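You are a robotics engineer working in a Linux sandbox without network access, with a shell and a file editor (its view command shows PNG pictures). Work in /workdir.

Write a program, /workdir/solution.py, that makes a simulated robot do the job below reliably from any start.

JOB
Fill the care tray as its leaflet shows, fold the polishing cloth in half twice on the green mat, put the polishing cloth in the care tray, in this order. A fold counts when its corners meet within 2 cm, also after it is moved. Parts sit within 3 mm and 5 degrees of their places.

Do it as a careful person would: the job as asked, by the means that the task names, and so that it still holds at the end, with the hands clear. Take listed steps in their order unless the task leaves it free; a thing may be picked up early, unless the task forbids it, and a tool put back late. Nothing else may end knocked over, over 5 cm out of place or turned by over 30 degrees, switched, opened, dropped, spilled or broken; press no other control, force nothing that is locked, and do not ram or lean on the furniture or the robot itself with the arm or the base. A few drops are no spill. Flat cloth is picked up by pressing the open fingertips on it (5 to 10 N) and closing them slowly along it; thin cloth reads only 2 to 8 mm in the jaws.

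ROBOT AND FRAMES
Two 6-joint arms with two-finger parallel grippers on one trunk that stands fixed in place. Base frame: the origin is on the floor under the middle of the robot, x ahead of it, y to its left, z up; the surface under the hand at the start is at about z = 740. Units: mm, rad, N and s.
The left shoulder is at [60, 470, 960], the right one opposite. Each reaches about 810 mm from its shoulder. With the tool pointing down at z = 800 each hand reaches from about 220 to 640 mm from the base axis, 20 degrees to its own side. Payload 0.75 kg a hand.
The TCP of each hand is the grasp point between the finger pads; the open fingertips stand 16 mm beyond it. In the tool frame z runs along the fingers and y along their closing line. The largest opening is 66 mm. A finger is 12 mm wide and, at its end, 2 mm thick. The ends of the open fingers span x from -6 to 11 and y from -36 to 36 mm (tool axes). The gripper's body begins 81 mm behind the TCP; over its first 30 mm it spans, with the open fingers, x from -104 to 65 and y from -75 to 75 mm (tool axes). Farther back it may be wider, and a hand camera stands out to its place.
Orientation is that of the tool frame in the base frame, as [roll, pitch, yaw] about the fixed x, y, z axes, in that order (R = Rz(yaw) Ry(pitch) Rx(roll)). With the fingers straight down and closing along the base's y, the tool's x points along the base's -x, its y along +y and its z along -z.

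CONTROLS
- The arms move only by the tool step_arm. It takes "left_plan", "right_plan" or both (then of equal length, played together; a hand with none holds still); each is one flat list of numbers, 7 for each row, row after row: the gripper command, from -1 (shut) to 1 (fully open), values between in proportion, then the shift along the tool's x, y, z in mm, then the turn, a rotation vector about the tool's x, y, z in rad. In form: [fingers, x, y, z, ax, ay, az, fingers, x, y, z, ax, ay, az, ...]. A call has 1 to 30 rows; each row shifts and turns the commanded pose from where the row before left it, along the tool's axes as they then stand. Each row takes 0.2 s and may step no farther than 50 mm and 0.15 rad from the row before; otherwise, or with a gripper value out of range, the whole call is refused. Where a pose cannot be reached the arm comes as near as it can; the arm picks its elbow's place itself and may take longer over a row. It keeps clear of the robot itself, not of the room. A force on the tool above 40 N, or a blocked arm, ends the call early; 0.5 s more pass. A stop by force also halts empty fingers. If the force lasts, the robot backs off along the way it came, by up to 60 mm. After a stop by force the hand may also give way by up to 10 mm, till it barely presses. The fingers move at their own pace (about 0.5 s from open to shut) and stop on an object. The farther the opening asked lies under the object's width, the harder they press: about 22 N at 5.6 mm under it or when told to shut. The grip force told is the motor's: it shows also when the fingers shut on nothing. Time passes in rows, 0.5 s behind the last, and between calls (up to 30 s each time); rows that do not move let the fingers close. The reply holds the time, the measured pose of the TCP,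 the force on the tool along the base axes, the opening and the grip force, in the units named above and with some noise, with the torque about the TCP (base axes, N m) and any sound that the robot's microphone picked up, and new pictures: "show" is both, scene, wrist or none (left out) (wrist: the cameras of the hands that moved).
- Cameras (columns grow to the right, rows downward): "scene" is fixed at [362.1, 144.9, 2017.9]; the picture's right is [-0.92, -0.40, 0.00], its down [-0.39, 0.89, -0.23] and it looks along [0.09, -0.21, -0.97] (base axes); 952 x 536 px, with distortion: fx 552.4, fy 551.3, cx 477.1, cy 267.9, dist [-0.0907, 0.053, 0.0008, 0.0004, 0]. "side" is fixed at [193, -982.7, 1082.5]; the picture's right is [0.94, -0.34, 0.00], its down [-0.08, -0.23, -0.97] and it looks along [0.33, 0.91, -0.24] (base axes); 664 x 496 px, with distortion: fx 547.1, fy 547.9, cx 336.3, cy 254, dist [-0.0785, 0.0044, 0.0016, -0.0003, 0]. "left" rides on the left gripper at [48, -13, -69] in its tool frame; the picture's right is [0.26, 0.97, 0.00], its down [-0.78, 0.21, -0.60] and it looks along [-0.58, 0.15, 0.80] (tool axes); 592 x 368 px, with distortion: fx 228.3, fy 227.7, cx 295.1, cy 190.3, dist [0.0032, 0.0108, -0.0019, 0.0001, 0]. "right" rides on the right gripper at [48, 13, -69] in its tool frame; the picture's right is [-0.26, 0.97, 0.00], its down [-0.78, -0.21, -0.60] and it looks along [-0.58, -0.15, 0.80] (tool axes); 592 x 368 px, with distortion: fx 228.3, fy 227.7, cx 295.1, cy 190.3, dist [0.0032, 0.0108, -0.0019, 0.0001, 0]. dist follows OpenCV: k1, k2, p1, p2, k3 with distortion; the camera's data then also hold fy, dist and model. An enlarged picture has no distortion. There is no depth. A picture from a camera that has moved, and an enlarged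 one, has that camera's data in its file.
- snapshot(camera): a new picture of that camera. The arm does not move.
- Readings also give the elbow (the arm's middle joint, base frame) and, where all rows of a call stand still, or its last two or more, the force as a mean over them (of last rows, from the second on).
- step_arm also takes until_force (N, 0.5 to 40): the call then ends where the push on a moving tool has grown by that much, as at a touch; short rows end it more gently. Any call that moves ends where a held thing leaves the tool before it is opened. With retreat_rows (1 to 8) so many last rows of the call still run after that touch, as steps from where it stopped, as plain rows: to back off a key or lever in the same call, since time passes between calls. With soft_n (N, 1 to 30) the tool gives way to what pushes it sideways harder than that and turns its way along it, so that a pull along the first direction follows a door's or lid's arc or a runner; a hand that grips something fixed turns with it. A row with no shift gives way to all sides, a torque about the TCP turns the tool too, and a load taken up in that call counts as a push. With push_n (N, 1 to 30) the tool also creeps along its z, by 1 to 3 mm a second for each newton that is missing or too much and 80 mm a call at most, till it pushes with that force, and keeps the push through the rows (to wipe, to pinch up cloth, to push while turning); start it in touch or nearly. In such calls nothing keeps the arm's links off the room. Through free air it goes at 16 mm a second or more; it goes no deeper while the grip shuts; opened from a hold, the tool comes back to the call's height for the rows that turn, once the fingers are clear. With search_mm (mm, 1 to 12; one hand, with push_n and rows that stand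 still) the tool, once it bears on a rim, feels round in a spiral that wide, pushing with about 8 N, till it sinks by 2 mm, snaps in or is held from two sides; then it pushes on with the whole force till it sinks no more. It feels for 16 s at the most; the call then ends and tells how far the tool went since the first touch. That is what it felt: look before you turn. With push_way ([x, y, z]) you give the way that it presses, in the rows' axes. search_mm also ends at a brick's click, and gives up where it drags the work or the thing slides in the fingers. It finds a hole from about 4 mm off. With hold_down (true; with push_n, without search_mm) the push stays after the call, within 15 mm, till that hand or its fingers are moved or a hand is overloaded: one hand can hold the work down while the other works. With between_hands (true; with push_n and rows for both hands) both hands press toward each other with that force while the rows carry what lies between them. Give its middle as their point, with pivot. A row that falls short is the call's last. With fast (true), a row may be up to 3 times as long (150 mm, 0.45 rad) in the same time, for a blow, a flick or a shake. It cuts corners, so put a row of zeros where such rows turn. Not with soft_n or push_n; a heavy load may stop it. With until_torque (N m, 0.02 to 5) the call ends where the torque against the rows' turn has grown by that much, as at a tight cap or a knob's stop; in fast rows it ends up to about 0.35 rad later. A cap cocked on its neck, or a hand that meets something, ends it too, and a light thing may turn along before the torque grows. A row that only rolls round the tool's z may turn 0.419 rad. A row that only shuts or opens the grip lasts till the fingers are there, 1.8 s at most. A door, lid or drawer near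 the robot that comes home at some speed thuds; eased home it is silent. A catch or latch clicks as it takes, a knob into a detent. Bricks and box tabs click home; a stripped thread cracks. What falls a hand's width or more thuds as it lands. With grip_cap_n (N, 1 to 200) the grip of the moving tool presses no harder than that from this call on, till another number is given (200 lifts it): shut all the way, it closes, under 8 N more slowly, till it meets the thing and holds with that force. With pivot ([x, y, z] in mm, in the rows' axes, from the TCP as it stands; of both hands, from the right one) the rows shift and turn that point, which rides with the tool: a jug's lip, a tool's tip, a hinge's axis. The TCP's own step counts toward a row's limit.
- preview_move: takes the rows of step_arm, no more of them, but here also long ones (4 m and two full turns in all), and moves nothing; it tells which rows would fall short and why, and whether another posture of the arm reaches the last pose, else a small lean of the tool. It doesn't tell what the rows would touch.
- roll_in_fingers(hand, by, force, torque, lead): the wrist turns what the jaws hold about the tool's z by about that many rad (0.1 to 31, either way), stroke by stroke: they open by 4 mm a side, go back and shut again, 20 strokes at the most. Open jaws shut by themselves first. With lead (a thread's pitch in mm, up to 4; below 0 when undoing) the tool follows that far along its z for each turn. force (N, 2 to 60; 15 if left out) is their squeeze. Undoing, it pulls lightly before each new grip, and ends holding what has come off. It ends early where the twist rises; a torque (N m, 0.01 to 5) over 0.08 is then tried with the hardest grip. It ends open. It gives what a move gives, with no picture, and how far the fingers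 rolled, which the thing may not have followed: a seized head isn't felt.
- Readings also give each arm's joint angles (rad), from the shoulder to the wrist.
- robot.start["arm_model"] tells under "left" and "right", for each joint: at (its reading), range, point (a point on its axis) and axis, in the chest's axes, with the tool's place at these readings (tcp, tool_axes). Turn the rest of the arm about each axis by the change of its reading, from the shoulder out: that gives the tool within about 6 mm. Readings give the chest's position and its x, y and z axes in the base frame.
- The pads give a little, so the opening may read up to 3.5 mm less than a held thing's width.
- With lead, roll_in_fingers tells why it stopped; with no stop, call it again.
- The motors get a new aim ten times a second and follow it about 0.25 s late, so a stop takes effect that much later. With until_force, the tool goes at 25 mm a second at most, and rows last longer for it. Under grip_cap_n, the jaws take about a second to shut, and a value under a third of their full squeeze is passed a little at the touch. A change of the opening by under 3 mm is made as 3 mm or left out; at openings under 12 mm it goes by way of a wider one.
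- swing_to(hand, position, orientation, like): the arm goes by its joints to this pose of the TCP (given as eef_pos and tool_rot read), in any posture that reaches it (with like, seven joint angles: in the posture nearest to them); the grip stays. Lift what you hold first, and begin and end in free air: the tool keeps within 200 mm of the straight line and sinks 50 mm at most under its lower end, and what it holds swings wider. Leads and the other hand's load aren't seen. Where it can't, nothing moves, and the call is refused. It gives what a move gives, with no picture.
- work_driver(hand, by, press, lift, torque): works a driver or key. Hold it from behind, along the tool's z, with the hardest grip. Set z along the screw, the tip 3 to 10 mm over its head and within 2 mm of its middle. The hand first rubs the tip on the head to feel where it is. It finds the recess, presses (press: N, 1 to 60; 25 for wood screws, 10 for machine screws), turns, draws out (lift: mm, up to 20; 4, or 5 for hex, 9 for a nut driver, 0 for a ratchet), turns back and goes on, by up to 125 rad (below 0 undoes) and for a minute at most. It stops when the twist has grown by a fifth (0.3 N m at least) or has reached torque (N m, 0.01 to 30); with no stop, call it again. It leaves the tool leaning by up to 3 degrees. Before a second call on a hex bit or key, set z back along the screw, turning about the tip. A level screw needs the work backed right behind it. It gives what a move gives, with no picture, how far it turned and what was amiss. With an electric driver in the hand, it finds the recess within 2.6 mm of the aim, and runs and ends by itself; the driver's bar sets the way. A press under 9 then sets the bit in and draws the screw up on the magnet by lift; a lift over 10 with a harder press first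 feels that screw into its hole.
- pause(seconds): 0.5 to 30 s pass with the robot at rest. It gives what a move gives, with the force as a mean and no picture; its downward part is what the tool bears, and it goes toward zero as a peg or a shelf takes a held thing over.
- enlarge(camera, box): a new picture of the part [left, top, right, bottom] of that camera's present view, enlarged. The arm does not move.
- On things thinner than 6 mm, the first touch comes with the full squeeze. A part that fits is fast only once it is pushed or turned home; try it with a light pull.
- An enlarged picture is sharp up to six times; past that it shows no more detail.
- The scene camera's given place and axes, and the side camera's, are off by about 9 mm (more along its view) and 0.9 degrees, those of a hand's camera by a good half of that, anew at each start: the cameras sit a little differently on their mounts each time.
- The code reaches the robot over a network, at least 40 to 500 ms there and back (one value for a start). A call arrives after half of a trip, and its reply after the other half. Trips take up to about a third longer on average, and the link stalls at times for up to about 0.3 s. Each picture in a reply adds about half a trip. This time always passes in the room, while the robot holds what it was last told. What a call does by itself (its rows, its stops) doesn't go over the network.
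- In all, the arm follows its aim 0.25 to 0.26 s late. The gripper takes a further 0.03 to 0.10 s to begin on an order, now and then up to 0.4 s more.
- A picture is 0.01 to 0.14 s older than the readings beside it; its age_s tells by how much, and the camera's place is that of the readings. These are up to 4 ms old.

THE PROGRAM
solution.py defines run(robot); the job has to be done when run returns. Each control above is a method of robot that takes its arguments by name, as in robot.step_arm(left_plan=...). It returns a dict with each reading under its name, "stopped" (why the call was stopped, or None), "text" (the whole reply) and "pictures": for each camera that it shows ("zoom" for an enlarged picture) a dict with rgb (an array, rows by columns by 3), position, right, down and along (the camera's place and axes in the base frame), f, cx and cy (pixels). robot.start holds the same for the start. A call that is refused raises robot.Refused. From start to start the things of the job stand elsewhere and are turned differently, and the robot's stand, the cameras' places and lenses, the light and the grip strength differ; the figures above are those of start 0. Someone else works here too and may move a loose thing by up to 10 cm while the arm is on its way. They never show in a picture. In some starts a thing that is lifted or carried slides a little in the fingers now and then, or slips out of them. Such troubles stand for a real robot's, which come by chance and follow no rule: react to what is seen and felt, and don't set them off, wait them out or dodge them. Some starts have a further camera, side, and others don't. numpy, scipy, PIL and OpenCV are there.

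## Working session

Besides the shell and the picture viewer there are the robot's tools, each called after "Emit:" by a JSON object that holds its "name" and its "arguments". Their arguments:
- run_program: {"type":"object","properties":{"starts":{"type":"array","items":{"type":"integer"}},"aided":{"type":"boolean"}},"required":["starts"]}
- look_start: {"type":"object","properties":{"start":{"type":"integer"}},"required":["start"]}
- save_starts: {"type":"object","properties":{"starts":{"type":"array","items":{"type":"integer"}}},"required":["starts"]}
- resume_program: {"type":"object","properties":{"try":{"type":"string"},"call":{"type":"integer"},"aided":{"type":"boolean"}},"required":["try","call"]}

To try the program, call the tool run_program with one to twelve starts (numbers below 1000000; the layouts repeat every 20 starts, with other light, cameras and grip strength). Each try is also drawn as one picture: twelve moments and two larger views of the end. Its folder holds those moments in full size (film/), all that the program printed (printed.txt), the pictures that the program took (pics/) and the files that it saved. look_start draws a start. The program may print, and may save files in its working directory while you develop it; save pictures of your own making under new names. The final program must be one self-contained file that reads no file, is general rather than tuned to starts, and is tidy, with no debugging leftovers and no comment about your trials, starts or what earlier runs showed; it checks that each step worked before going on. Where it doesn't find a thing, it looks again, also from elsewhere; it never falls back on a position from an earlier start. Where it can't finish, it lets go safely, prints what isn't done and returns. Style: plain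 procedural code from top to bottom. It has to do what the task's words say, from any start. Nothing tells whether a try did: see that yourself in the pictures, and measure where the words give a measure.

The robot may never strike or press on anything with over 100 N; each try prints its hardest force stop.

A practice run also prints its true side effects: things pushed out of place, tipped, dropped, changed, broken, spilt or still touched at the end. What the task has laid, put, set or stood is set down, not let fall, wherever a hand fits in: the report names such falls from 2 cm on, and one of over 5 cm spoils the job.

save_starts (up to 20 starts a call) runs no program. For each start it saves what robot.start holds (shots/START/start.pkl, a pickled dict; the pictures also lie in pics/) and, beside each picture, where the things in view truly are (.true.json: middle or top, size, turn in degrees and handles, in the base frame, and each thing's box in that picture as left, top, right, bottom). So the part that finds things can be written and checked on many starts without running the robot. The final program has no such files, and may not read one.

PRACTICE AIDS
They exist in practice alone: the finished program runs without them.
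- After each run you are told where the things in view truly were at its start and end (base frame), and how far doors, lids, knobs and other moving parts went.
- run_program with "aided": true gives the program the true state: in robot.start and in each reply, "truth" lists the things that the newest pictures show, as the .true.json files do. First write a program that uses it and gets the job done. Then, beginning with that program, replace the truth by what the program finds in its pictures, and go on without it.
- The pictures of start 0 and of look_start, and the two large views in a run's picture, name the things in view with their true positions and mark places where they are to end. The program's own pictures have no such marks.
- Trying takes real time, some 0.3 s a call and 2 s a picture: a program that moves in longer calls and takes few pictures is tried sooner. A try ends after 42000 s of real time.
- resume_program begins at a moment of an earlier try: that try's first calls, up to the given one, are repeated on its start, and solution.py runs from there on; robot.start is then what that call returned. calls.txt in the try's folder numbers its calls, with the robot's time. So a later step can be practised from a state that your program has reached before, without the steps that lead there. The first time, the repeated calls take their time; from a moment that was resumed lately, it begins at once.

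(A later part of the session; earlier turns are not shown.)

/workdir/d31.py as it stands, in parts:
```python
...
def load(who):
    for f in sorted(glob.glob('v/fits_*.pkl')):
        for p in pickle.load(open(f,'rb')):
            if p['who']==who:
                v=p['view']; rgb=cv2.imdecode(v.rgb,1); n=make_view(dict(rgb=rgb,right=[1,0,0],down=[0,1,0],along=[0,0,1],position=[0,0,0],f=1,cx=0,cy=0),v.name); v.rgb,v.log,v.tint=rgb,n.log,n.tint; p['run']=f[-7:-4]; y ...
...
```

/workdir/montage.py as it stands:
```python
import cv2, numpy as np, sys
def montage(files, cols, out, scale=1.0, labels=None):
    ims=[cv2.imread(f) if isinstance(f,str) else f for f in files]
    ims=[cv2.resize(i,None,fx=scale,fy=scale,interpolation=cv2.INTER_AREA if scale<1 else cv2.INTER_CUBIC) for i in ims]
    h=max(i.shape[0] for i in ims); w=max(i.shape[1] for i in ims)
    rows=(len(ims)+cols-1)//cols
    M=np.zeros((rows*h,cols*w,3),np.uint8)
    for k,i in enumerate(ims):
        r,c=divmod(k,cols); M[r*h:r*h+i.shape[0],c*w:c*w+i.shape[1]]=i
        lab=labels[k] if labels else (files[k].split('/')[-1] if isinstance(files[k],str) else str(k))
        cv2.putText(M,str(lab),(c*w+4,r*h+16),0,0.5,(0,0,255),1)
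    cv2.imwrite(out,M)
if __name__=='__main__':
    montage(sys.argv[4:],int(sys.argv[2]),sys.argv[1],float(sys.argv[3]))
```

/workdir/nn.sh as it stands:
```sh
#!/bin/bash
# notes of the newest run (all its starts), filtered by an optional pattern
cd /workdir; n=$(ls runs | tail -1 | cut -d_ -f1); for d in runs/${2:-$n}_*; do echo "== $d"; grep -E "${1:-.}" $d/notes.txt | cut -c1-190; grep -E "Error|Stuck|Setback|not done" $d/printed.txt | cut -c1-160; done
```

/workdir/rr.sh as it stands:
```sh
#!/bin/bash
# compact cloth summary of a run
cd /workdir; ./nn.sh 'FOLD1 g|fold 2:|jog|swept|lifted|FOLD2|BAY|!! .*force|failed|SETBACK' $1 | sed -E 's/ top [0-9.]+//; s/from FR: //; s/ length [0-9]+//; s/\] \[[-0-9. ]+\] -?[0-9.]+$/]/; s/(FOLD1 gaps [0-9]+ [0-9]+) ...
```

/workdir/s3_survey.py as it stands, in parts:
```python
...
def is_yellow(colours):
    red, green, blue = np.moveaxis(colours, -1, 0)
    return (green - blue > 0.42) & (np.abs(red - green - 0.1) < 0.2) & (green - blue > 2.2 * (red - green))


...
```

Emit:
{"name": "run_program", "arguments": {"starts": [180,181,182,183,184,185,186,187,188,189,190,191], "aided": true}}

```text
start 180: the program ran to its end; ended at 106 s after 51 calls; force stops 0; side effects: none; picture: runs/085_start180/film.png
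truly, at the start (base frame, mm): polish tin middle [408.0, 77.0, 759.0], turned 51.0 degrees; oil bottle middle [417.0, 250.0, 784.0], turned 156.0 degrees; wax brush middle [477.0, 109.0, 781.0], turned 90.0 degrees; beech touch up pen middle [550.0, 120.0, 792.0], turned -90.0 degrees; white touch up pen middle [550.0, 200.0, 792.0], turned -90.0 degrees; beech filler stick middle [453.0, 163.0, 770.0], turned -41.0 degrees; white filler stick middle [630.0, 123.0, 770.0], turned 21.0 degrees; polishing cloth middle [532.0, -113.0, 744.0], its own corners [[380.0, 14.0, 743.0], [398.0, -263.0, 743.0], [683.0, -231.0, 743.0], [668.0, 24.0, 743.0]], 94% lying open; green mat top [520.0, -115.0, 742.0], turned -90.0 degrees; care tray top [576.0, -420.0, 744.0], turned -90.0 degrees; care tray middle [520.0, -420.0, 755.0], turned -90.0 degrees; small drawer box middle [620.0, 480.0, 762.0], turned -90.0 degrees
truly, at the end (base frame, mm): polish tin middle [408.0, 77.0, 759.0], turned 51.0 degrees; oil bottle middle [417.0, 250.0, 784.0], turned 156.0 degrees; wax brush middle [477.0, 109.0, 781.0], turned 90.0 degrees; beech touch up pen middle [550.0, 120.0, 792.0], turned -90.0 degrees; white touch up pen middle [550.0, 200.0, 792.0], turned -90.0 degrees; beech filler stick middle [453.0, 163.0, 770.0], turned -41.0 degrees; white filler stick middle [630.0, 123.0, 770.0], turned 21.0 degrees; polishing cloth middle [532.0, -113.0, 744.0], its own corners [[380.0, 14.0, 743.0], [398.0, -263.0, 743.0], [683.0, -231.0, 743.0], [668.0, 24.0, 743.0]], 94% lying open; green mat top [520.0, -115.0, 742.0], turned -90.0 degrees; care tray top [576.0, -420.0, 744.0], turned -90.0 degrees; riser side middle [415.0, -730.0, 780.0], turned 90.0 degrees; riser divider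 middle [485.0, -730.0, 780.0], turned 90.0 degrees; care tray middle [520.0, -420.0, 755.0], turned -90.0 degrees; riser side middle [555.0, -730.0, 780.0], turned 90.0 degrees
Traceback (most recent call last):
  File "solution.py", line 1933, in run
    try: _run(lg)
         ~~~~^^^^
  File "solution.py", line 1903, in run
    persist(w, change_cloth, fold_first, "flat", "folded once"); _save(w, 'fold1')
    ~~~~~~~^^^^^^^^^^^^^^^^^^^^^^^^^^^^^^^^^^^^^^^^^^^^^^^^^^^^
  File "solution.py", line 1845, in persist
    return step(w, *arguments)
  File "solution.py", line 1827, in change_cloth
    work(w, corners, points)
    ~~~~^^^^^^^^^^^^^^^^^^^^
  File "solution.py", line 1723, in fold_first
    ways = plan_first_fold(w, corners)
  File "solution.py", line 1717, in plan_first_fold
    raise Stuck("the cloth is out of reach")
<run_path>.Stuck: the cloth is out of reach
cpu 9.0

start 181: the program ran to its end; ended at 113 s after 53 calls; force stops 0; side effects: none; picture: runs/085_start181/film.png
truly, at the start (base frame, mm): polish tin middle [390.0, 226.0, 758.0], turned -56.0 degrees; oil bottle middle [627.0, 172.0, 784.0], turned 140.0 degrees; wax brush middle [643.0, 236.0, 781.0], turned -105.0 degrees; beech touch up pen middle [500.0, 170.0, 792.0], turned -90.0 degrees; white touch up pen middle [500.0, 250.0, 792.0], turned -90.0 degrees; beech filler stick middle [301.0, 187.0, 770.0], turned 121.0 degrees; white filler stick middle [412.0, 150.0, 770.0], turned -106.0 degrees; polishing cloth middle [482.0, -29.0, 744.0], its own corners [[330.0, 98.0, 743.0], [348.0, -179.0, 743.0], [633.0, -147.0, 743.0], [618.0, 108.0, 743.0]], 94% lying open; green mat top [470.0, -65.0, 742.0], turned -90.0 degrees; care tray top [526.0,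 -370.0, 744.0], turned -90.0 degrees; small drawer box middle [570.0, 530.0, 762.0], turned -90.0 degrees; care tray middle [470.0, -370.0, 755.0], turned -90.0 degrees
truly, at the end (base frame, mm): polish tin middle [390.0, 226.0, 758.0], turned -56.0 degrees; oil bottle middle [627.0, 172.0, 784.0], turned 140.0 degrees; wax brush middle [643.0, 236.0, 781.0], turned -105.0 degrees; beech touch up pen middle [500.0, 170.0, 792.0], turned -90.0 degrees; white touch up pen middle [500.0, 250.0, 792.0], turned -90.0 degrees; beech filler stick middle [301.0, 187.0, 770.0], turned 121.0 degrees; white filler stick middle [412.0, 150.0, 770.0], turned -106.0 degrees; polishing cloth middle [482.0, -29.0, 744.0], its own corners [[330.0, 98.0, 743.0], [348.0, -179.0, 743.0], [633.0, -147.0, 743.0], [618.0, 108.0, 743.0]], 94% lying open; green mat top [470.0, -65.0, 742.0], turned -90.0 degrees; care tray top [526.0, -370.0, 744.0], turned -90.0 degrees; riser side middle [365.0, -680.0, 780.0], turned 90.0 degrees; riser divider middle [435.0, -680.0, 780.0], turned 90.0 degrees; riser side middle [505.0, -680.0, 780.0], turned 90.0 degrees; care tray middle [470.0, -370.0, 755.0], turned -90.0 degrees; small drawer box middle [570.0, 530.0, 762.0], turned -90.0 degrees
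Traceback (most recent call last):
  File "solution.py", line 1933, in run
    try: _run(lg)
         ~~~~^^^^
  File "solution.py", line 1903, in run
    persist(w, change_cloth, fold_first, "flat", "folded once"); _save(w, 'fold1')
    ~~~~~~~^^^^^^^^^^^^^^^^^^^^^^^^^^^^^^^^^^^^^^^^^^^^^^^^^^^^
  File "solution.py", line 1845, in persist
    return step(w, *arguments)
  File "solution.py", line 1827, in change_cloth
    work(w, corners, points)
    ~~~~^^^^^^^^^^^^^^^^^^^^
  File "solution.py", line 1723, in fold_first
    ways = plan_first_fold(w, corners)
  File "solution.py", line 1717, in plan_first_fold
    raise Stuck("the cloth is out of reach")
<run_path>.Stuck: the cloth is out of reach
cpu 10.9

start 182: the program ran to its end; ended at 275 s after 132 calls; force stops 0; side effects: none; picture: runs/085_start182/film.png
truly, at the start (base frame, mm): polish tin middle [659.0, 257.0, 758.0], turned -84.0 degrees; oil bottle middle [431.0, 317.0, 784.0], turned -110.0 degrees; wax brush middle [576.0, 201.0, 781.0], turned 81.0 degrees; beech touch up pen middle [500.0, 220.0, 792.0], turned -90.0 degrees; white touch up pen middle [500.0, 300.0, 792.0], turned -90.0 degrees; beech filler stick middle [585.0, 294.0, 770.0], turned -67.0 degrees; white filler stick middle [360.0, 213.0, 770.0], turned 85.0 degrees; polishing cloth middle [479.0, -26.0, 745.0], its own corners [[321.0, 93.0, 743.0], [353.0, -183.0, 743.0], [636.0, -136.0, 743.0], [608.0, 118.0, 743.0]], 94% lying open; green mat top [470.0, -15.0, 742.0], turned -90.0 degrees; care tray top [526.0, -320.0, 744.0], turned -90.0 degrees; care tray middle [470.0, -320.0, 755.0], turned -90.0 degrees
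truly, at the end (base frame, mm): polish tin middle [659.0, 257.0, 758.0], turned -84.0 degrees; oil bottle middle [431.0, 317.0, 784.0], turned -110.0 degrees; wax brush middle [576.0, 201.0, 781.0], turned 81.0 degrees; beech touch up pen middle [500.0, 220.0, 792.0], turned -90.0 degrees; white touch up pen middle [500.0, 300.0, 792.0], turned -90.0 degrees; beech filler stick middle [585.0, 294.0, 770.0], turned -67.0 degrees; white filler stick middle [360.0, 213.0, 770.0], turned 85.0 degrees; polishing cloth middle [520.0, -331.0, 748.0], its own corners [[587.0, -387.0, 752.0], [582.0, -400.0, 745.0], [579.0, -406.0, 747.0], [584.0, -404.0, 753.0]], 26% lying open; green mat top [470.0, -15.0, 742.0], turned -90.0 degrees; care tray top [526.0, -320.0, 744.0], turned -90.0 degrees; riser side middle [365.0, -630.0, 780.0], turned 90.0 degrees; riser divider middle [435.0, -630.0, 780.0], turned 90.0 degrees; riser side middle [505.0, -630.0, 780.0], turned 90.0 degrees; small drawer box middle [570.0, 580.0, 762.0], turned -90.0 degrees; care tray middle [470.0, -320.0, 755.0], turned -90.0 degrees
cpu 11.5

start 183: the program ran to its end; ended at 273 s after 130 calls; force stops 0; side effects: none; picture: runs/085_start183/film.png
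truly, at the start (base frame, mm): polish tin middle [368.0, 330.0, 758.0], turned -145.0 degrees; oil bottle middle [591.0, 291.0, 784.0], turned 178.0 degrees; wax brush middle [396.0, 414.0, 781.0], turned 82.0 degrees; beech touch up pen middle [500.0, 270.0, 792.0], turned -90.0 degrees; white touch up pen middle [500.0, 350.0, 792.0], turned -90.0 degrees; beech filler stick middle [425.0, 257.0, 770.0], turned -60.0 degrees; white filler stick middle [314.0, 255.0, 770.0], turned 44.0 degrees; polishing cloth middle [479.0, 44.0, 744.0], its own corners [[339.0, 185.0, 743.0], [331.0, -93.0, 743.0], [618.0, -87.0, 743.0], [627.0, 168.0, 743.0]], 94% lying open; green mat top [470.0, 35.0, 742.0], turned -90.0 degrees; care tray top [526.0, -270.0, 744.0], turned -90.0 degrees; care tray middle [470.0, -270.0, 755.0], turned -90.0 degrees
truly, at the end (base frame, mm): polish tin middle [368.0, 330.0, 758.0], turned -145.0 degrees; oil bottle middle [591.0, 291.0, 784.0], turned 178.0 degrees; wax brush middle [396.0, 414.0, 781.0], turned 82.0 degrees; beech touch up pen middle [500.0, 270.0, 792.0], turned -90.0 degrees; white touch up pen middle [500.0, 350.0, 792.0], turned -90.0 degrees; beech filler stick middle [425.0, 257.0, 770.0], turned -60.0 degrees; white filler stick middle [314.0, 255.0, 770.0], turned 44.0 degrees; polishing cloth middle [527.0, -284.0, 748.0], its own corners [[594.0, -347.0, 753.0], [588.0, -349.0, 745.0], [586.0, -354.0, 747.0], [587.0, -366.0, 750.0]], 27% lying open; green mat top [470.0, 35.0, 742.0], turned -90.0 degrees; care tray top [526.0, -270.0, 744.0], turned -90.0 degrees; riser side middle [365.0, -580.0, 780.0], turned 90.0 degrees; riser divider middle [435.0, -580.0, 780.0], turned 90.0 degrees; riser side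 middle [505.0, -580.0, 780.0], turned 90.0 degrees; small drawer box middle [570.0, 630.0, 762.0], turned -90.0 degrees; care tray middle [470.0, -270.0, 755.0], turned -90.0 degrees
cpu 11.6

start 184: the program ran to its end; ended at 272 s after 131 calls; force stops 0; side effects: none; picture: runs/085_start184/film.png
truly, at the start (base frame, mm): polish tin middle [411.0, 280.0, 758.0], turned -16.0 degrees; oil bottle middle [305.0, 204.0, 784.0], turned 141.0 degrees; wax brush middle [626.0, 303.0, 781.0], turned -102.0 degrees; beech touch up pen middle [500.0, 220.0, 792.0], turned -90.0 degrees; white touch up pen middle [500.0, 300.0, 792.0], turned -90.0 degrees; beech filler stick middle [534.0, 290.0, 770.0], turned -53.0 degrees; white filler stick middle [345.0, 358.0, 770.0], turned 68.0 degrees; polishing cloth middle [478.0, -18.0, 744.0], its own corners [[334.0, 118.0, 743.0], [335.0, -160.0, 743.0], [621.0, -145.0, 743.0], [622.0, 111.0, 743.0]], 94% lying open; green mat top [470.0, -15.0, 742.0], turned -90.0 degrees; care tray top [526.0, -320.0, 744.0], turned -90.0 degrees; care tray middle [470.0, -320.0, 755.0], turned -90.0 degrees; small drawer box middle [570.0, 580.0, 762.0], turned -90.0 degrees
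truly, at the end (base frame, mm): polish tin middle [411.0, 280.0, 758.0], turned -16.0 degrees; oil bottle middle [305.0, 204.0, 784.0], turned 141.0 degrees; wax brush middle [626.0, 303.0, 781.0], turned -102.0 degrees; beech touch up pen middle [500.0, 220.0, 792.0], turned -90.0 degrees; white touch up pen middle [500.0, 300.0, 792.0], turned -90.0 degrees; beech filler stick middle [534.0, 290.0, 770.0], turned -53.0 degrees; white filler stick middle [345.0, 358.0, 770.0], turned 68.0 degrees; polishing cloth middle [524.0, -336.0, 748.0], its own corners [[577.0, -401.0, 753.0], [596.0, -396.0, 745.0], [592.0, -406.0, 747.0], [595.0, -405.0, 752.0]], 26% lying open; green mat top [470.0, -15.0, 742.0], turned -90.0 degrees; care tray top [526.0, -320.0, 744.0], turned -90.0 degrees; riser side middle [365.0, -630.0, 780.0], turned 90.0 degrees; riser divider middle [435.0, -630.0, 780.0], turned 90.0 degrees; riser side middle [505.0, -630.0, 780.0], turned 90.0 degrees; small drawer box middle [570.0, 580.0, 762.0], turned -90.0 degrees; care tray middle [470.0, -320.0, 755.0], turned -90.0 degrees
cpu 13.4

start 185: the program ran to its end; ended at 303 s after 141 calls; force stops 0; side effects: none; picture: runs/085_start185/film.png
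truly, at the start (base frame, mm): polish tin middle [612.0, 318.0, 758.0], turned -7.0 degrees; oil bottle middle [294.0, 393.0, 784.0], turned -30.0 degrees; wax brush middle [376.0, 254.0, 781.0], turned -67.0 degrees; beech touch up pen middle [450.0, 220.0, 792.0], turned -90.0 degrees; white touch up pen middle [450.0, 300.0, 792.0], turned -90.0 degrees; beech filler stick middle [528.0, 281.0, 770.0], turned -44.0 degrees; white filler stick middle [427.0, 367.0, 770.0], turned -178.0 degrees; polishing cloth middle [425.0, -5.0, 744.0], its own corners [[283.0, 133.0, 743.0], [280.0, -144.0, 743.0], [566.0, -134.0, 743.0], [571.0, 121.0, 743.0]], 93% lying open; green mat top [420.0, -15.0, 742.0], turned -90.0 degrees; care tray top [476.0, -320.0, 744.0], turned -90.0 degrees; care tray middle [420.0, -320.0, 755.0], turned -90.0 degrees
truly, at the end (base frame, mm): polish tin middle [612.0, 318.0, 758.0], turned -7.0 degrees; oil bottle middle [294.0, 393.0, 784.0], turned -30.0 degrees; wax brush middle [376.0, 254.0, 781.0], turned -67.0 degrees; beech touch up pen middle [450.0, 220.0, 792.0], turned -90.0 degrees; white touch up pen middle [450.0, 300.0, 792.0], turned -90.0 degrees; beech filler stick middle [528.0, 281.0, 770.0], turned -44.0 degrees; white filler stick middle [427.0, 367.0, 770.0], turned -178.0 degrees; polishing cloth middle [477.0, -336.0, 749.0], its own corners [[548.0, -396.0, 752.0], [541.0, -404.0, 745.0], [544.0, -405.0, 747.0], [546.0, -401.0, 749.0]], 26% lying open; green mat top [420.0, -15.0, 742.0], turned -90.0 degrees; care tray top [476.0, -320.0, 744.0], turned -90.0 degrees; riser side middle [315.0, -630.0, 780.0], turned 90.0 degrees; riser divider middle [385.0, -630.0, 780.0], turned 90.0 degrees; riser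 side middle [455.0, -630.0, 780.0], turned 90.0 degrees; small drawer box middle [520.0, 580.0, 762.0], turned -90.0 degrees; care tray middle [420.0, -320.0, 755.0], turned -90.0 degrees; riser back middle [615.0, -710.0, 780.0], turned -90.0 degrees
cpu 17.5

start 186: the program ran to its end; ended at 264 s after 127 calls; force stops 0; side effects: none; picture: runs/085_start186/film.png
truly, at the start (base frame, mm): polish tin middle [363.0, 207.0, 758.0], turned -30.0 degrees; oil bottle middle [640.0, 254.0, 784.0], turned -147.0 degrees; wax brush middle [442.0, 289.0, 781.0], turned -5.0 degrees; beech touch up pen middle [500.0, 220.0, 792.0], turned -90.0 degrees; white touch up pen middle [500.0, 300.0, 792.0], turned -90.0 degrees; beech filler stick middle [389.0, 284.0, 770.0], turned 134.0 degrees; white filler stick middle [299.0, 235.0, 770.0], turned 4.0 degrees; polishing cloth middle [462.0, 0.0, 744.0], its own corners [[311.0, 129.0, 743.0], [326.0, -149.0, 743.0], [612.0, -120.0, 743.0], [600.0, 136.0, 743.0]], 94% lying open; green mat top [470.0, -15.0, 742.0], turned -90.0 degrees; care tray top [526.0, -320.0, 744.0], turned -90.0 degrees; care tray middle [470.0, -320.0, 755.0], turned -90.0 degrees
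truly, at the end (base frame, mm): polish tin middle [363.0, 207.0, 758.0], turned -30.0 degrees; oil bottle middle [640.0, 254.0, 784.0], turned -147.0 degrees; wax brush middle [442.0, 289.0, 781.0], turned -5.0 degrees; beech touch up pen middle [500.0, 220.0, 792.0], turned -90.0 degrees; white touch up pen middle [500.0, 300.0, 792.0], turned -90.0 degrees; beech filler stick middle [389.0, 284.0, 770.0], turned 134.0 degrees; white filler stick middle [299.0, 235.0, 770.0], turned 4.0 degrees; polishing cloth middle [522.0, -333.0, 748.0], its own corners [[587.0, -384.0, 753.0], [583.0, -406.0, 745.0], [591.0, -404.0, 746.0], [587.0, -402.0, 753.0]], 27% lying open; green mat top [470.0, -15.0, 742.0], turned -90.0 degrees; care tray top [526.0, -320.0, 744.0], turned -90.0 degrees; riser side middle [365.0, -630.0, 780.0], turned 90.0 degrees; riser divider middle [435.0, -630.0, 780.0], turned 90.0 degrees; riser side middle [505.0, -630.0, 780.0], turned 90.0 degrees; care tray middle [470.0, -320.0, 755.0], turned -90.0 degrees; small drawer box middle [570.0, 580.0, 762.0], turned -90.0 degrees
cpu 12.7

start 187: the program ran to its end; ended at 268 s after 131 calls; force stops 0; side effects: none; picture: runs/085_start187/film.png
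truly, at the start (base frame, mm): polish tin middle [297.0, 352.0, 758.0], turned -122.0 degrees; oil bottle middle [494.0, 353.0, 784.0], turned -66.0 degrees; wax brush middle [674.0, 273.0, 781.0], turned -173.0 degrees; beech touch up pen middle [450.0, 270.0, 792.0], turned -90.0 degrees; white touch up pen middle [450.0, 350.0, 792.0], turned -90.0 degrees; beech filler stick middle [375.0, 408.0, 770.0], turned 78.0 degrees; white filler stick middle [296.0, 229.0, 770.0], turned 102.0 degrees; polishing cloth middle [425.0, 51.0, 744.0], its own corners [[266.0, 169.0, 743.0], [299.0, -107.0, 743.0], [582.0, -59.0, 743.0], [553.0, 196.0, 743.0]], 94% lying open; green mat top [420.0, 35.0, 742.0], turned -90.0 degrees; care tray top [476.0, -270.0, 744.0], turned -90.0 degrees; care tray middle [420.0, -270.0, 755.0], turned -90.0 degrees
truly, at the end (base frame, mm): polish tin middle [297.0, 352.0, 758.0], turned -122.0 degrees; oil bottle middle [494.0, 353.0, 784.0], turned -66.0 degrees; wax brush middle [674.0, 273.0, 781.0], turned -173.0 degrees; beech touch up pen middle [450.0, 270.0, 792.0], turned -90.0 degrees; white touch up pen middle [450.0, 350.0, 792.0], turned -90.0 degrees; beech filler stick middle [375.0, 408.0, 770.0], turned 78.0 degrees; white filler stick middle [296.0, 229.0, 770.0], turned 102.0 degrees; polishing cloth middle [474.0, -282.0, 748.0], its own corners [[542.0, -342.0, 751.0], [541.0, -346.0, 745.0], [541.0, -348.0, 747.0], [536.0, -359.0, 749.0]], 27% lying open; green mat top [420.0, 35.0, 742.0], turned -90.0 degrees; care tray top [476.0, -270.0, 744.0], turned -90.0 degrees; riser side middle [315.0, -580.0, 780.0], turned 90.0 degrees; riser divider middle [385.0, -580.0, 780.0], turned 90.0 degrees; riser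 side middle [455.0, -580.0, 780.0], turned 90.0 degrees; small drawer box middle [520.0, 630.0, 762.0], turned -90.0 degrees; care tray middle [420.0, -270.0, 755.0], turned -90.0 degrees; riser back middle [615.0, -660.0, 780.0], turned -90.0 degrees
cpu 11.6

start 188: the program ran to its end; ended at 308 s after 128 calls; force stops 0; side effects: none; picture: runs/085_start188/film.png
truly, at the start (base frame, mm): polish tin middle [384.0, 371.0, 758.0], turned 94.0 degrees; oil bottle middle [541.0, 319.0, 784.0], turned -16.0 degrees; wax brush middle [461.0, 475.0, 781.0], turned 172.0 degrees; beech touch up pen middle [500.0, 320.0, 792.0], turned -90.0 degrees; white touch up pen middle [500.0, 400.0, 792.0], turned -90.0 degrees; beech filler stick middle [667.0, 292.0, 770.0], turned 77.0 degrees; white filler stick middle [645.0, 460.0, 770.0], turned -85.0 degrees; polishing cloth middle [481.0, 89.0, 744.0], its own corners [[327.0, 214.0, 743.0], [349.0, -63.0, 743.0], [634.0, -27.0, 743.0], [615.0, 228.0, 743.0]], 94% lying open; green mat top [470.0, 85.0, 742.0], turned -90.0 degrees; care tray top [526.0, -220.0, 744.0], turned -90.0 degrees; care tray middle [470.0, -220.0, 755.0], turned -90.0 degrees; small drawer box middle [570.0, 680.0, 762.0], turned -90.0 degrees
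truly, at the end (base frame, mm): polish tin middle [384.0, 371.0, 758.0], turned 94.0 degrees; oil bottle middle [541.0, 319.0, 784.0], turned -16.0 degrees; wax brush middle [461.0, 475.0, 781.0], turned 172.0 degrees; beech touch up pen middle [500.0, 320.0, 792.0], turned -90.0 degrees; white touch up pen middle [500.0, 400.0, 792.0], turned -90.0 degrees; beech filler stick middle [667.0, 292.0, 770.0], turned 77.0 degrees; white filler stick middle [645.0, 460.0, 770.0], turned -85.0 degrees; polishing cloth middle [530.0, -239.0, 748.0], its own corners [[602.0, -299.0, 753.0], [602.0, -298.0, 745.0], [602.0, -302.0, 747.0], [600.0, -306.0, 750.0]], 26% lying open; green mat top [470.0, 85.0, 742.0], turned -90.0 degrees; care tray top [526.0, -220.0, 744.0], turned -90.0 degrees; riser side middle [365.0, -530.0, 780.0], turned 90.0 degrees; riser divider middle [435.0, -530.0, 780.0], turned 90.0 degrees; riser side middle [505.0, -530.0, 780.0], turned 90.0 degrees; small drawer box middle [570.0, 680.0, 762.0], turned -90.0 degrees
cpu 12.0

start 189: the program ran to its end; ended at 307 s after 135 calls; force stops 0; side effects: none; picture: runs/085_start189/film.png
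truly, at the start (base frame, mm): polish tin middle [462.0, 392.0, 758.0], turned 62.0 degrees; oil bottle middle [323.0, 239.0, 784.0], turned -144.0 degrees; wax brush middle [681.0, 169.0, 781.0], turned -97.0 degrees; beech touch up pen middle [500.0, 220.0, 792.0], turned -90.0 degrees; white touch up pen middle [500.0, 300.0, 792.0], turned -90.0 degrees; beech filler stick middle [340.0, 292.0, 770.0], turned 137.0 degrees; white filler stick middle [430.0, 268.0, 770.0], turned -160.0 degrees; polishing cloth middle [475.0, -32.0, 744.0], its own corners [[315.0, 85.0, 743.0], [351.0, -191.0, 743.0], [633.0, -140.0, 743.0], [602.0, 114.0, 743.0]], 94% lying open; green mat top [470.0, -15.0, 742.0], turned -90.0 degrees; care tray top [526.0, -320.0, 744.0], turned -90.0 degrees; care tray middle [470.0, -320.0, 755.0], turned -90.0 degrees
truly, at the end (base frame, mm): polish tin middle [462.0, 392.0, 758.0], turned 62.0 degrees; oil bottle middle [323.0, 239.0, 784.0], turned -144.0 degrees; wax brush middle [681.0, 169.0, 781.0], turned -97.0 degrees; beech touch up pen middle [500.0, 220.0, 792.0], turned -90.0 degrees; white touch up pen middle [500.0, 300.0, 792.0], turned -90.0 degrees; beech filler stick middle [340.0, 292.0, 770.0], turned 137.0 degrees; white filler stick middle [430.0, 268.0, 770.0], turned -160.0 degrees; polishing cloth middle [527.0, -339.0, 748.0], its own corners [[601.0, -387.0, 753.0], [593.0, -409.0, 745.0], [593.0, -408.0, 747.0], [594.0, -409.0, 751.0]], 27% lying open; green mat top [470.0, -15.0, 742.0], turned -90.0 degrees; care tray top [526.0, -320.0, 744.0], turned -90.0 degrees; riser side middle [365.0, -630.0, 780.0], turned 90.0 degrees; riser divider middle [435.0, -630.0, 780.0], turned 90.0 degrees; riser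 side middle [505.0, -630.0, 780.0], turned 90.0 degrees; care tray middle [470.0, -320.0, 755.0], turned -90.0 degrees; small drawer box middle [570.0, 580.0, 762.0], turned -90.0 degrees
cpu 12.3

start 190: the program ran to its end; ended at 126 s after 57 calls; force stops 0; side effects: none; picture: runs/085_start190/film.png
truly, at the start (base frame, mm): polish tin middle [328.0, 380.0, 758.0], turned -175.0 degrees; oil bottle middle [584.0, 407.0, 784.0], turned 143.0 degrees; wax brush middle [694.0, 265.0, 781.0], turned 14.0 degrees; beech touch up pen middle [500.0, 270.0, 792.0], turned -90.0 degrees; white touch up pen middle [500.0, 350.0, 792.0], turned -90.0 degrees; beech filler stick middle [383.0, 291.0, 770.0], turned -90.0 degrees; white filler stick middle [324.0, 458.0, 770.0], turned 32.0 degrees; polishing cloth middle [482.0, 60.0, 744.0], its own corners [[338.0, 196.0, 743.0], [339.0, -82.0, 743.0], [625.0, -67.0, 743.0], [626.0, 188.0, 743.0]], 95% lying open; green mat top [470.0, 35.0, 742.0], turned -90.0 degrees; care tray top [526.0, -270.0, 744.0], turned -90.0 degrees; care tray middle [470.0, -270.0, 755.0], turned -90.0 degrees; small drawer box middle [570.0, 630.0, 762.0], turned -90.0 degrees
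truly, at the end (base frame, mm): polish tin middle [328.0, 380.0, 758.0], turned -175.0 degrees; oil bottle middle [584.0, 407.0, 784.0], turned 143.0 degrees; wax brush middle [694.0, 265.0, 781.0], turned 14.0 degrees; beech touch up pen middle [500.0, 270.0, 792.0], turned -90.0 degrees; white touch up pen middle [500.0, 350.0, 792.0], turned -90.0 degrees; beech filler stick middle [383.0, 291.0, 770.0], turned -90.0 degrees; white filler stick middle [324.0, 458.0, 770.0], turned 32.0 degrees; polishing cloth middle [482.0, 60.0, 744.0], its own corners [[338.0, 196.0, 743.0], [339.0, -82.0, 743.0], [625.0, -67.0, 743.0], [626.0, 188.0, 743.0]], 95% lying open; green mat top [470.0, 35.0, 742.0], turned -90.0 degrees; care tray top [526.0, -270.0, 744.0], turned -90.0 degrees; riser side middle [365.0, -580.0, 780.0], turned 90.0 degrees; riser divider middle [435.0, -580.0, 780.0], turned 90.0 degrees; riser side middle [505.0, -580.0, 780.0], turned 90.0 degrees; small drawer box middle [570.0, 630.0, 762.0], turned -90.0 degrees; care tray middle [470.0, -270.0, 755.0], turned -90.0 degrees
Trying again: the cloth was not found.
Traceback (most recent call last):
  File "solution.py", line 1933, in run
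    try: _run(lg)
         ~~~~^^^^
  File "solution.py", line 1903, in run
    persist(w, change_cloth, fold_first, "flat", "folded once"); _save(w, 'fold1')
    ~~~~~~~^^^^^^^^^^^^^^^^^^^^^^^^^^^^^^^^^^^^^^^^^^^^^^^^^^^^
  File "solution.py", line 1845, in persist
    return step(w, *arguments)
  File "solution.py", line 1836, in change_cloth
    raise Stuck(f"the cloth is {shape} instead of {after}")
<run_path>.Stuck: the cloth is rumpled instead of folded once
cpu 8.3

start 191: the program ran to its end; ended at 286 s after 135 calls; force stops 0; side effects: none; picture: runs/085_start191/film.png
truly, at the start (base frame, mm): polish tin middle [316.0, 386.0, 758.0], turned 70.0 degrees; oil bottle middle [511.0, 368.0, 784.0], turned 174.0 degrees; wax brush middle [648.0, 268.0, 781.0], turned -154.0 degrees; beech touch up pen middle [500.0, 220.0, 792.0], turned -90.0 degrees; white touch up pen middle [500.0, 300.0, 792.0], turned -90.0 degrees; beech filler stick middle [367.0, 216.0, 770.0], turned 123.0 degrees; white filler stick middle [295.0, 227.0, 770.0], turned -24.0 degrees; polishing cloth middle [469.0, -30.0, 744.0], its own corners [[320.0, 100.0, 743.0], [332.0, -177.0, 743.0], [617.0, -151.0, 743.0], [608.0, 104.0, 743.0]], 94% lying open; green mat top [470.0, -15.0, 742.0], turned -90.0 degrees; care tray top [526.0, -320.0, 744.0], turned -90.0 degrees; care tray middle [470.0, -320.0, 755.0], turned -90.0 degrees
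truly, at the end (base frame, mm): polish tin middle [316.0, 386.0, 758.0], turned 70.0 degrees; oil bottle middle [511.0, 368.0, 784.0], turned 174.0 degrees; wax brush middle [648.0, 268.0, 781.0], turned -154.0 degrees; beech touch up pen middle [500.0, 220.0, 792.0], turned -90.0 degrees; white touch up pen middle [500.0, 300.0, 792.0], turned -90.0 degrees; beech filler stick middle [367.0, 216.0, 770.0], turned 123.0 degrees; white filler stick middle [295.0, 227.0, 770.0], turned -24.0 degrees; polishing cloth middle [523.0, -323.0, 749.0], its own corners [[603.0, -381.0, 750.0], [587.0, -386.0, 745.0], [591.0, -383.0, 747.0], [588.0, -400.0, 748.0]], 27% lying open; green mat top [470.0, -15.0, 742.0], turned -90.0 degrees; care tray top [526.0, -320.0, 744.0], turned -90.0 degrees; riser side middle [365.0, -630.0, 780.0], turned 90.0 degrees; riser divider middle [435.0, -630.0, 780.0], turned 90.0 degrees; riser side middle [505.0, -630.0, 780.0], turned 90.0 degrees; small drawer box middle [570.0, 580.0, 762.0], turned -90.0 degrees; care tray middle [470.0, -320.0, 755.0], turned -90.0 degrees
cpu 12.9
```

```bash
cd /workdir && ./rr.sh 085 | cut -c1-300; ./nn.sh 'down|drawn' 085 | tr '\n' ' ' | sed -E 's/ +/ /g; s/== runs.085_start/\n/g'; echo; cat runs/085_start190/notes.txt | cut -c1-140; tail -6 runs/085_start180/notes.txt;  tail -6 runs/085_start181/notes.txt
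```

```text
085_start180  raise Stuck("the cloth is out of reach") <run_path>.Stuck: the cloth is out of reach
085_start181  raise Stuck("the cloth is out of reach") <run_path>.Stuck: the cloth is out of reach
085_start182 FOLD1 gaps 3 2 fold 2: left lean 0 tilt 24 pull 30  jog 1.7 [-0.3 38.4]  swept [22.2 34.8]  lifted 2.6 33 FOLD1 gaps 5 5
      FOLD2 worst 24 NR [-1,-5,-2] NL [-19,5,10] FL [-3,-5,12]
      FOLD2 smooth2 worst 17 NR [-1,-5,-2] NL [-3,9,8] FL [-3,-5,11]  jog 2.4 [ 1.8 40.2]  swept [25.1 37.8]  lifted 3.7 33
      BAY worst 21 NR [3,6,-2] NL [8,19,5] FL [5,2,6]
085_start183 FOLD1 gaps 2 4 fold 2: left lean 6 tilt 6 pull 30  jog 1.1 [ 4.2 41.7]  swept [23. 37.]  lifted 2.5 34 FOLD1 gaps 9 11
      FOLD2 worst 19 NR [-3,-10,-1] NL [-9,2,6] FL [-4,-16,7]
      FOLD2 smooth0 worst 19 NR [-3,-10,-1] NL [-2,3,6] FL [-2,-16,7]  jog 2.7 [-2.1 35.9]  swept [22.2 34.2]  lifted 3.5 33
      BAY worst 20 NR [2,5,-2] NL [8,7,6] FL [1,-12,3]
085_start184 FOLD1 gaps 28 6 fold 2: left lean 0 tilt 24 pull 60  jog 1.4 [-0.2 37.9]  swept [22.2 35.4]  lifted 4.3 33 FOLD1 gaps 30 4
      FOLD2 worst 35 NR [0,4,-2] NL [-31,6,14] FL [-3,-5,4]
      FOLD2 smooth1 worst 31 NR [0,4,-2] NL [-27,5,13] FL [0,-4,5]  jog 2.5 [ 0.6 39.1]  swept [24.3 38.2]  lifted 3.8 33
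      BAY worst 21 NR [4,10,-2] NL [-15,5,6] FL [3,1,5]
085_start185 FOLD1 gaps 1 2 fold 2: left lean 0 tilt 24 pull 30  jog 1.2 [-2.2 36.5]  swept [28. 40.6]  lifted 6.4 10 FOLD1 gaps 3 4
      FOLD2 worst 12 NR [0,-3,-1] NL [-2,5,8] FL [-1,0,4]
      FOLD2 smooth2 worst 12 NR [0,-3,-1] NL [-1,6,7] FL [-1,1,4]  jog 2.9 [ 1. 39.7]  swept [17.3 32.1]  lifted 6.9 14
      BAY worst 13 NR [-3,1,-2] NL [4,9,5] FL [2,4,2]
085_start186 FOLD1 gaps 2 5 fold 2: left lean 0 tilt 24 pull 30  jog 1.6 [ 0.3 38. ]  swept [22.6 35.5]  lifted 3.1 33 FOLD1 gaps 7 14
      FOLD2 worst 28 NR [-9,-9,-1] NL [-13,16,10] FL [-5,-3,10]
      FOLD2 smooth0 worst 26 NR [-9,-9,-1] NL [-11,16,7] FL [-4,-3,8]  jog 3.1 [-0.4 38.7]  swept [28.9 42. ]  lifted 3.7 33
      BAY worst 24 NR [-8,-2,-1] NL [-4,20,7] FL [-4,2,7]
085_start187 FOLD1 gaps 2 4 fold 2: left lean 0 tilt 18 pull 0  jog 1.8 [ 1.2 39.1]  swept [15.6 29.9]  lifted 2.9 26
      FOLD2 worst 21 NR [0,-4,-2] NL [-13,7,5] FL [-8,-13,5]
      FOLD2 smooth1 worst 21 NR [0,-4,-2] NL [-6,8,5] FL [-8,-13,4]  jog 3.0 [-0. 38.4]  swept [24.5 37.8]  lifted 3.8 26
      BAY worst 18 NR [0,2,-2] NL [1,6,4] FL [-5,-11,2]
085_start188 FOLD1 gaps 2 3 fold 2: left lean 0 tilt 0 pull 60  jog 1.5 [ 5.3 42.7]  swept [23.1 36.2]  lifted 4.7 32 FOLD1 gaps 1 3
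      FOLD2 worst 13 NR [0,-2,-2] NL [-7,-2,9] FL [-7,-7,5]
      FOLD2 smooth2 worst 10 NR [0,-2,-2] NL [-2,1,6] FL [-6,-7,3]  jog 2.7 [-3.2 34.7]  swept [22.3 35.8]  lifted 3.5 32
      BAY worst 10 NR [0,4,-2] NL [0,3,6] FL [-2,-4,3]
085_start189 FOLD1 gaps 2 2 fold 2: left lean 0 tilt 18 pull 60  jog 1.6 [ 2.5 40.3]  swept [21.4 37. ]  lifted 3.0 28 FOLD1 gaps 9 6
      FOLD2 worst 18 NR [-2,-6,-1] NL [-10,8,6] FL [-2,-7,3]
      FOLD2 smooth0 worst 21 NR [-2,-6,-1] NL [4,13,5] FL [0,-7,5]  jog 2.6 [-0.7 38.2]  swept [26.6 40.8]  lifted 4.0 28
      BAY worst 25 NR [0,-1,-2] NL [8,21,6] FL [1,-1,4]
085_start190 SETBACK the cloth was not found 56 FOLD1 gaps 288 286  raise Stuck(f"the cloth is {shape} instead of {after}") <run_path>.Stuck: the cloth is rumpled instead of folded once
085_start191 FOLD1 gaps 3 2 fold 2: left lean 0 tilt 18 pull 60  jog 1.6 [ 1.7 39.2]  swept [21.4 34.8]  lifted 3.1 10 FOLD1 gaps 10 9
      FOLD2 worst 19 NR [-2,-8,-1] NL [-8,-1,5] FL [-7,-17,6]
      FOLD2 smooth2 worst 24 NR [-2,-8,-1] NL [7,3,4] FL [-7,-17,4]  jog 3.4 [-0.8 37.4]  swept [24.2 36.4]  lifted 3.6 34
      BAY worst 24 NR [-4,-3,-2] NL [12,2,3] FL [-3,-17,1] 

180 raise Stuck("the cloth is out of reach") <run_path>.Stuck: the cloth is out of reach 
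181 raise Stuck("the cloth is out of reach") <run_path>.Stuck: the cloth is out of reach 
182 down [-110.1 25.3 13.9] drawn [ 9.2 19.6 15.9] 
183 down [-29.9 23.2 10.4] drawn [-22.4 22.2 8.6] 
184 down [-34.1 21.4 8.3] drawn [-29.2 24.1 7.4] 
185 down [-113. 19.3 11.6] drawn [ 6.2 13. 10.9] 
186 down [-30.3 24.5 10.7] drawn [-21.6 20. 8.4] 
187 down [-33.7 19.7 8. ] drawn [-27.7 20.8 8.2] 
188 down [-112.7 21.8 11.6] drawn [ 6.1 13.3 10.4] 
189 down [-34. 21.2 7.3] drawn [-21.2 22.6 8.2] 
190 raise Stuck(f"the cloth is {shape} instead of {after}") <run_path>.Stuck: the cloth is rumpled instead of folded once 
191 down [-113.4 22. 14.9] drawn [ 6.1 13.6 10.2] 
   seen stand 0.73 
   seen polish tin 0.78 
   seen wax brush 0.74 
   seen oil bottle 0.71 
   seen beech pen 0.62 
   seen white pen 0.65 
   seen beech stick 0.84 
   seen white stick 0.47 
   hunt white stick [476.57 331.62 738.81] 0.52 [  0.     0.     1.   332.93 456.12 738.83]
   hunt white stick [387.77 452.51 738.81] 0.64 [  0.    -0.     1.   333.08 457.16 738.83]
checkpoint survey after call 53
SETBACK the cloth was not found 56
   cloth [[-131, 91], [-132, -117], [155, -103], [163, 28]] area 20
FOLD1 gaps 288 286 [-288, 11, 0] [-286, -12, 0] top 767.0
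   seen white pen 0.68 
   seen beech stick 0.81 
   seen white stick 0.83 
checkpoint survey after call 49
   cloth [[-142, 127], [-122, -149], [162, -115], [147, 139]] area 775
   plan [-10 -20   0] 27.0 [inf, 32]
checkpoint survey after call 51
   cloth [[-142, 162], [-122, -114], [162, -81], [147, 174]] area 778
   plan [-6.15 10.    0.  ] 60.0 [inf, 16]
   plan [-6.15 20.    0.  ] 66.0 [inf, 16]
   plan [-6.15  0.    0.  ] 60.0 [inf, 16]
   plan [ -6.15 -20.     0.  ] 63.0 [inf, 24]
```

```bash
cd /workdir; diff <(sed -n '/^def cloth_points/,/^def first_way/p' runs/076_start120/solution.py) <(sed -n '/^def cloth_points/,/^def first_way/p' s6_cloth.py) | grep '^<' | cut -c1-200; echo ------; diff <(sed -n '/^def first_way/,/^def stowing_way/p' runs/076_start120/solution.py) <(sed -n '/^def first_way/,/^def stowing_way/p' s6_cloth.py) | cut -c1-200; diff <(sed -n '/^FIRST_FOLD/p;/^SCOOP/p;/^LAYER/p;/^PINCH/p' runs/076_start120/solution.py) <(sed -n '/^FIRST_FOLD/p;/^SCOOP/p;/^LAYER/p;/^PINCH/p' s0_head.py); diff <(sed -n '/^def plan_rows/,/^def park_pose/p' runs/076_start120/solution.py) <(sed -n '/^def plan_rows/,/^def park_pose/p' s1_arm.py) | cut -c1-150
```

```text
< def land(w, hand, pose, opening):
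<     """Bring the open fingertips down on this pose till they touch, and again if they are off it."""
<     w.arms[hand].gap, aim = opening, pose
<     travel(w, hand, shifted(pose, UP * 18))
< def shut_on_cloth(w, hand):
<     """Ease the push, so that the fingers can slide, and shut them."""
<     if w.reading[hand + "_finger_gap"] < 1.2:
<         raise Setback(f"the {hand} hand did not get the cloth")
<     arm.load = w.reading[hand + "_finger_gap"]
< def pinch(w, hand, pose, opening):
<     land(w, hand, pose, opening)
<     gaps = closing(opening, 14)
<     play(w, {hand: [true_pose(w, hand)] * len(gaps)}, {hand: gaps}, **pressing(w, hand, 9.0))
<     shut_on_cloth(w, hand)
< def scoop(w, hand, edge, inward, axes, layers, opening):
<     land(w, hand, scoop_pose(edge, inward, axes, layers, opening), opening)
<     shut_on_cloth(w, hand)
------
21,22c21,22
<     for shift in (10, 20, 0, -10):
<         offset = np.array([max(0, NEAREST_CREASE - w.state[0] - FIRST_FOLD[-2][0]), shift, 0])
---
>     for shift in (10, 20, 0, -10, -20):
>         offset = np.array([max(-10, NEAREST_CREASE - w.state[0] - FIRST_FOLD[-2][0]), shift, 0])
35c35
< def fold_first(w):
---
> def fold_first(w, corners, points):
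37d36
<     corners, points = see_cloth(w)
40,45c39,42
<         for opening in (38.5, 41.0, 46.0):
<             try:
<                 pinch(w, hand, ways[hand][0], opening)
<                 break
<             except Setback:
<                 note('   pinch failed', opening)
---
>         hover(w, hand, ways[hand][0], PINCH_OPENINGS[0])
>     check_unmoved(w, points)
>     for hand in HANDS:
>         pinch(w, hand, ways[hand][0])
56c53
<     steps = [(243, 40, 0.15), (203, 78, 0.35), (153, 105, 0.55), (98, 72, 0.8), (44, 18, 1), (24, 38, 1), (9, 53, 1)]
---
>     steps = [(243, 40, 0.15), (203, 78, 0.35), (153, 105, 0.55), (98, 72, 0.8), (45, 18, 1), (24, 38, 1), (9, 53, 1)]
64c61
<             for hand, tilts, pulls in (("left", range(getattr(w, 'least', 0), 37, 6), (0, 30, 60, 90)), ("right", (-12, 0, 12), (0,))) for tilt in tilts for pull in pulls]
---
>             for hand, tilts, pulls in (("left", range(0, 37, 6), (0, 30, 60, 90)), ("right", (-12, 0, 12), (0,))) for tilt in tilts for pull in pulls]
66d62
<         if pull > getattr(w, 'pull_limit', 99): continue
77c73
< def fold_second(w):
---
> def fold_second(w, corners, points):
79,80d74
<     corners, points = see_cloth(w)
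<     _judge(w, 'FOLD1')
87c81
<     scoop(w, hand, edge, inward, hand_axes(bearing(inward) + np.pi / 2, np.radians(lean)), 2, SCOOP_OPENING)
---
>     scoop(w, hand, points, edge, inward, hand_axes(bearing(inward) + np.pi / 2, np.radians(lean)), 2, SCOOP_OPENING)
96c90
<     poses = folding_poses(w, goal + (aside - 3) * np.cross(UP, inward), inward, lean, tilt)
---
>     poses = folding_poses(w, goal + aside * np.cross(UP, inward), inward, lean, tilt)
1a2
> PINCH_OPENINGS = (38.5, 41.0, 46.0)
55a56
>             w.arms[hand].trail += tracks[hand][done:rows[last] + 1]
64,65c65,68
<         if short and done == count and any(np.linalg.norm((true_pose(w, hand) - tracks[hand][-1])[:3, 3]) > 15 for hand in tracks):
<             raise Setback("a pose was out of reach")
---
>         for hand in tracks if short and done == count else ():
>             if np.linalg.norm((true_pose(w, hand) - tracks[hand][-1])[:3, 3]) > 15:
>                 w.arms[hand].barred.append(tracks[hand][-1])
>                 raise Setback(f"a pose was out of the {hand} hand's reach")
```

```bash
cd /workdir
cat > d36.py <<'EOF'
import pickle,glob,sys,cv2,re,numpy as np
from montage import montage
ims=[]
for run in sys.argv[1:]:
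  for f in sorted(glob.glob(f'runs/{run}*/ridges.pkl')):
    hang=re.findall(r'HANG near, far (.*)',open(f.replace('ridges.pkl','notes.txt')).read())
    for hand,tip,pose,focal,centre,png,hid,cast in pickle.load(open(f,'rb')):
        im=cv2.imdecode(png,1)[...,::-1]; im=cv2.resize(im,(240,150),interpolation=cv2.INTER_AREA)
        h=eval(hang[0]) if hang else [0]*4; cv2.putText(im,f"{f.split('start')[1][:3]}{hand[0]} {h[:2] if hand=='left' else h[2:]}",(30,14),0,.45,(255,255,255),1); ims.append(im)
montage(ims,6,'v/a.png')
EOF
python3 d36.py 085
```

```text
(no output)
```

View /workdir/v/a.png

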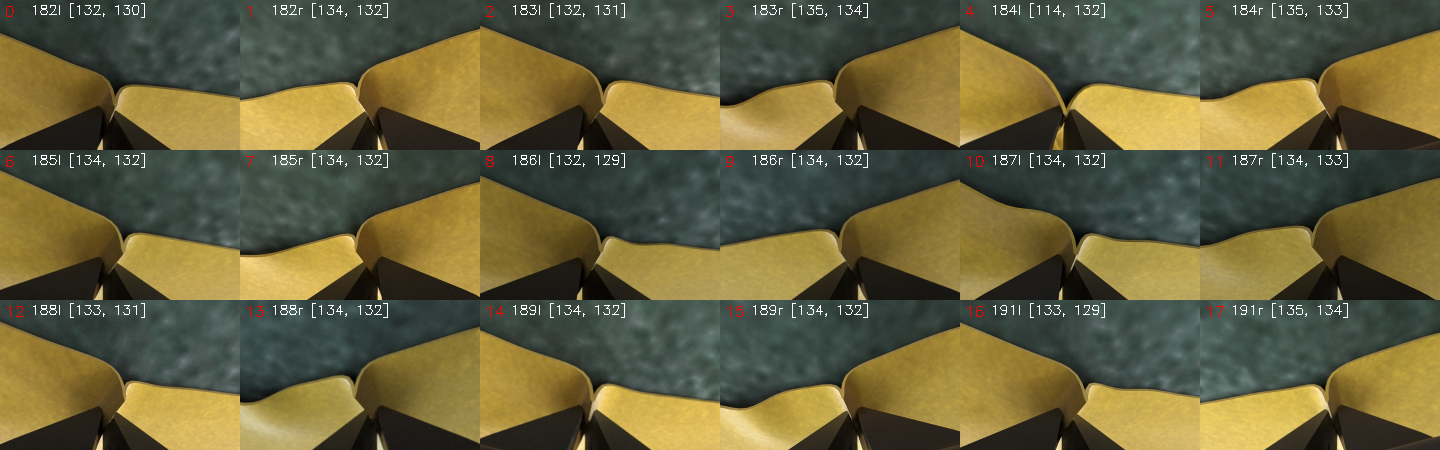

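```bash
cd /workdir && cat dd2.py | head -40; python3 - <<'EOF'
import pickle,cv2,numpy as np,glob
from montage import montage
L=pickle.load(open('/workdir/runs/085_start190/log.pkl','rb'))
ims=[cv2.imdecode(list(r['pictures'].values())[0]['png'],1) for n,kw,r in L[54:] if r['pictures']]
montage([cv2.resize(i,(634,357)) for i in ims[-2:]],2,'v/a.png')
im=ims[-1]; print(im.shape, im[268,476], im[200,400])
EOF
```

```text
import pickle,glob,sys,numpy as np,cv2
from montage import montage
np.set_printoptions(precision=2,suppress=True,linewidth=200)
exec(''.join(open(f).read() for f in sorted(glob.glob('s[0-8]_*.py'))))
note=print; _state=lambda *a:''
def unpack(r):
    r=dict(r); r['pictures']={c:dict(p,rgb=cv2.imdecode(p['png'],1)[:,:,::-1]) for c,p in r['pictures'].items()}; return r
def world(d,ck):
    L=pickle.load(open(f'runs/{d}/log.pkl','rb')); w=SimpleNamespace(**pickle.load(open(f'runs/{d}/ckpt_{ck}.pkl','rb'))); w.reading=[r for n,kw,r in L[:w.calls0+1] if 'left_eef_pos' in r][-1]; return L,w
def at(w,L,k):
    "make the next look() return call k"
    w.reading=[r for n,kw,r in L[:k] if 'left_eef_pos' in r][-1]; w.robot=SimpleNamespace(enlarge=lambda **kw:unpack(L[k][2]),snapshot=lambda **kw:unpack(L[k][2]),log=[])
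def truth(r): return {t['name'].replace('touch up ','').replace('filler ','')+('_top' if 'top' in t else ''):t for t in r.get('truth',[])}
def draw(w,view,name,pose,im=None,col=(0,0,255)):
    im=view.rgb[:,:,::-1].copy() if im is None else im
    for p in project(view,carry(pose,visible_outline(w,view,name,pose)[:,0])): cv2.circle(im,tuple(int(v) for v in p),1,col,-1)
    return im
(537, 952, 3) [ 46 134 192] [ 49 158 221]
```

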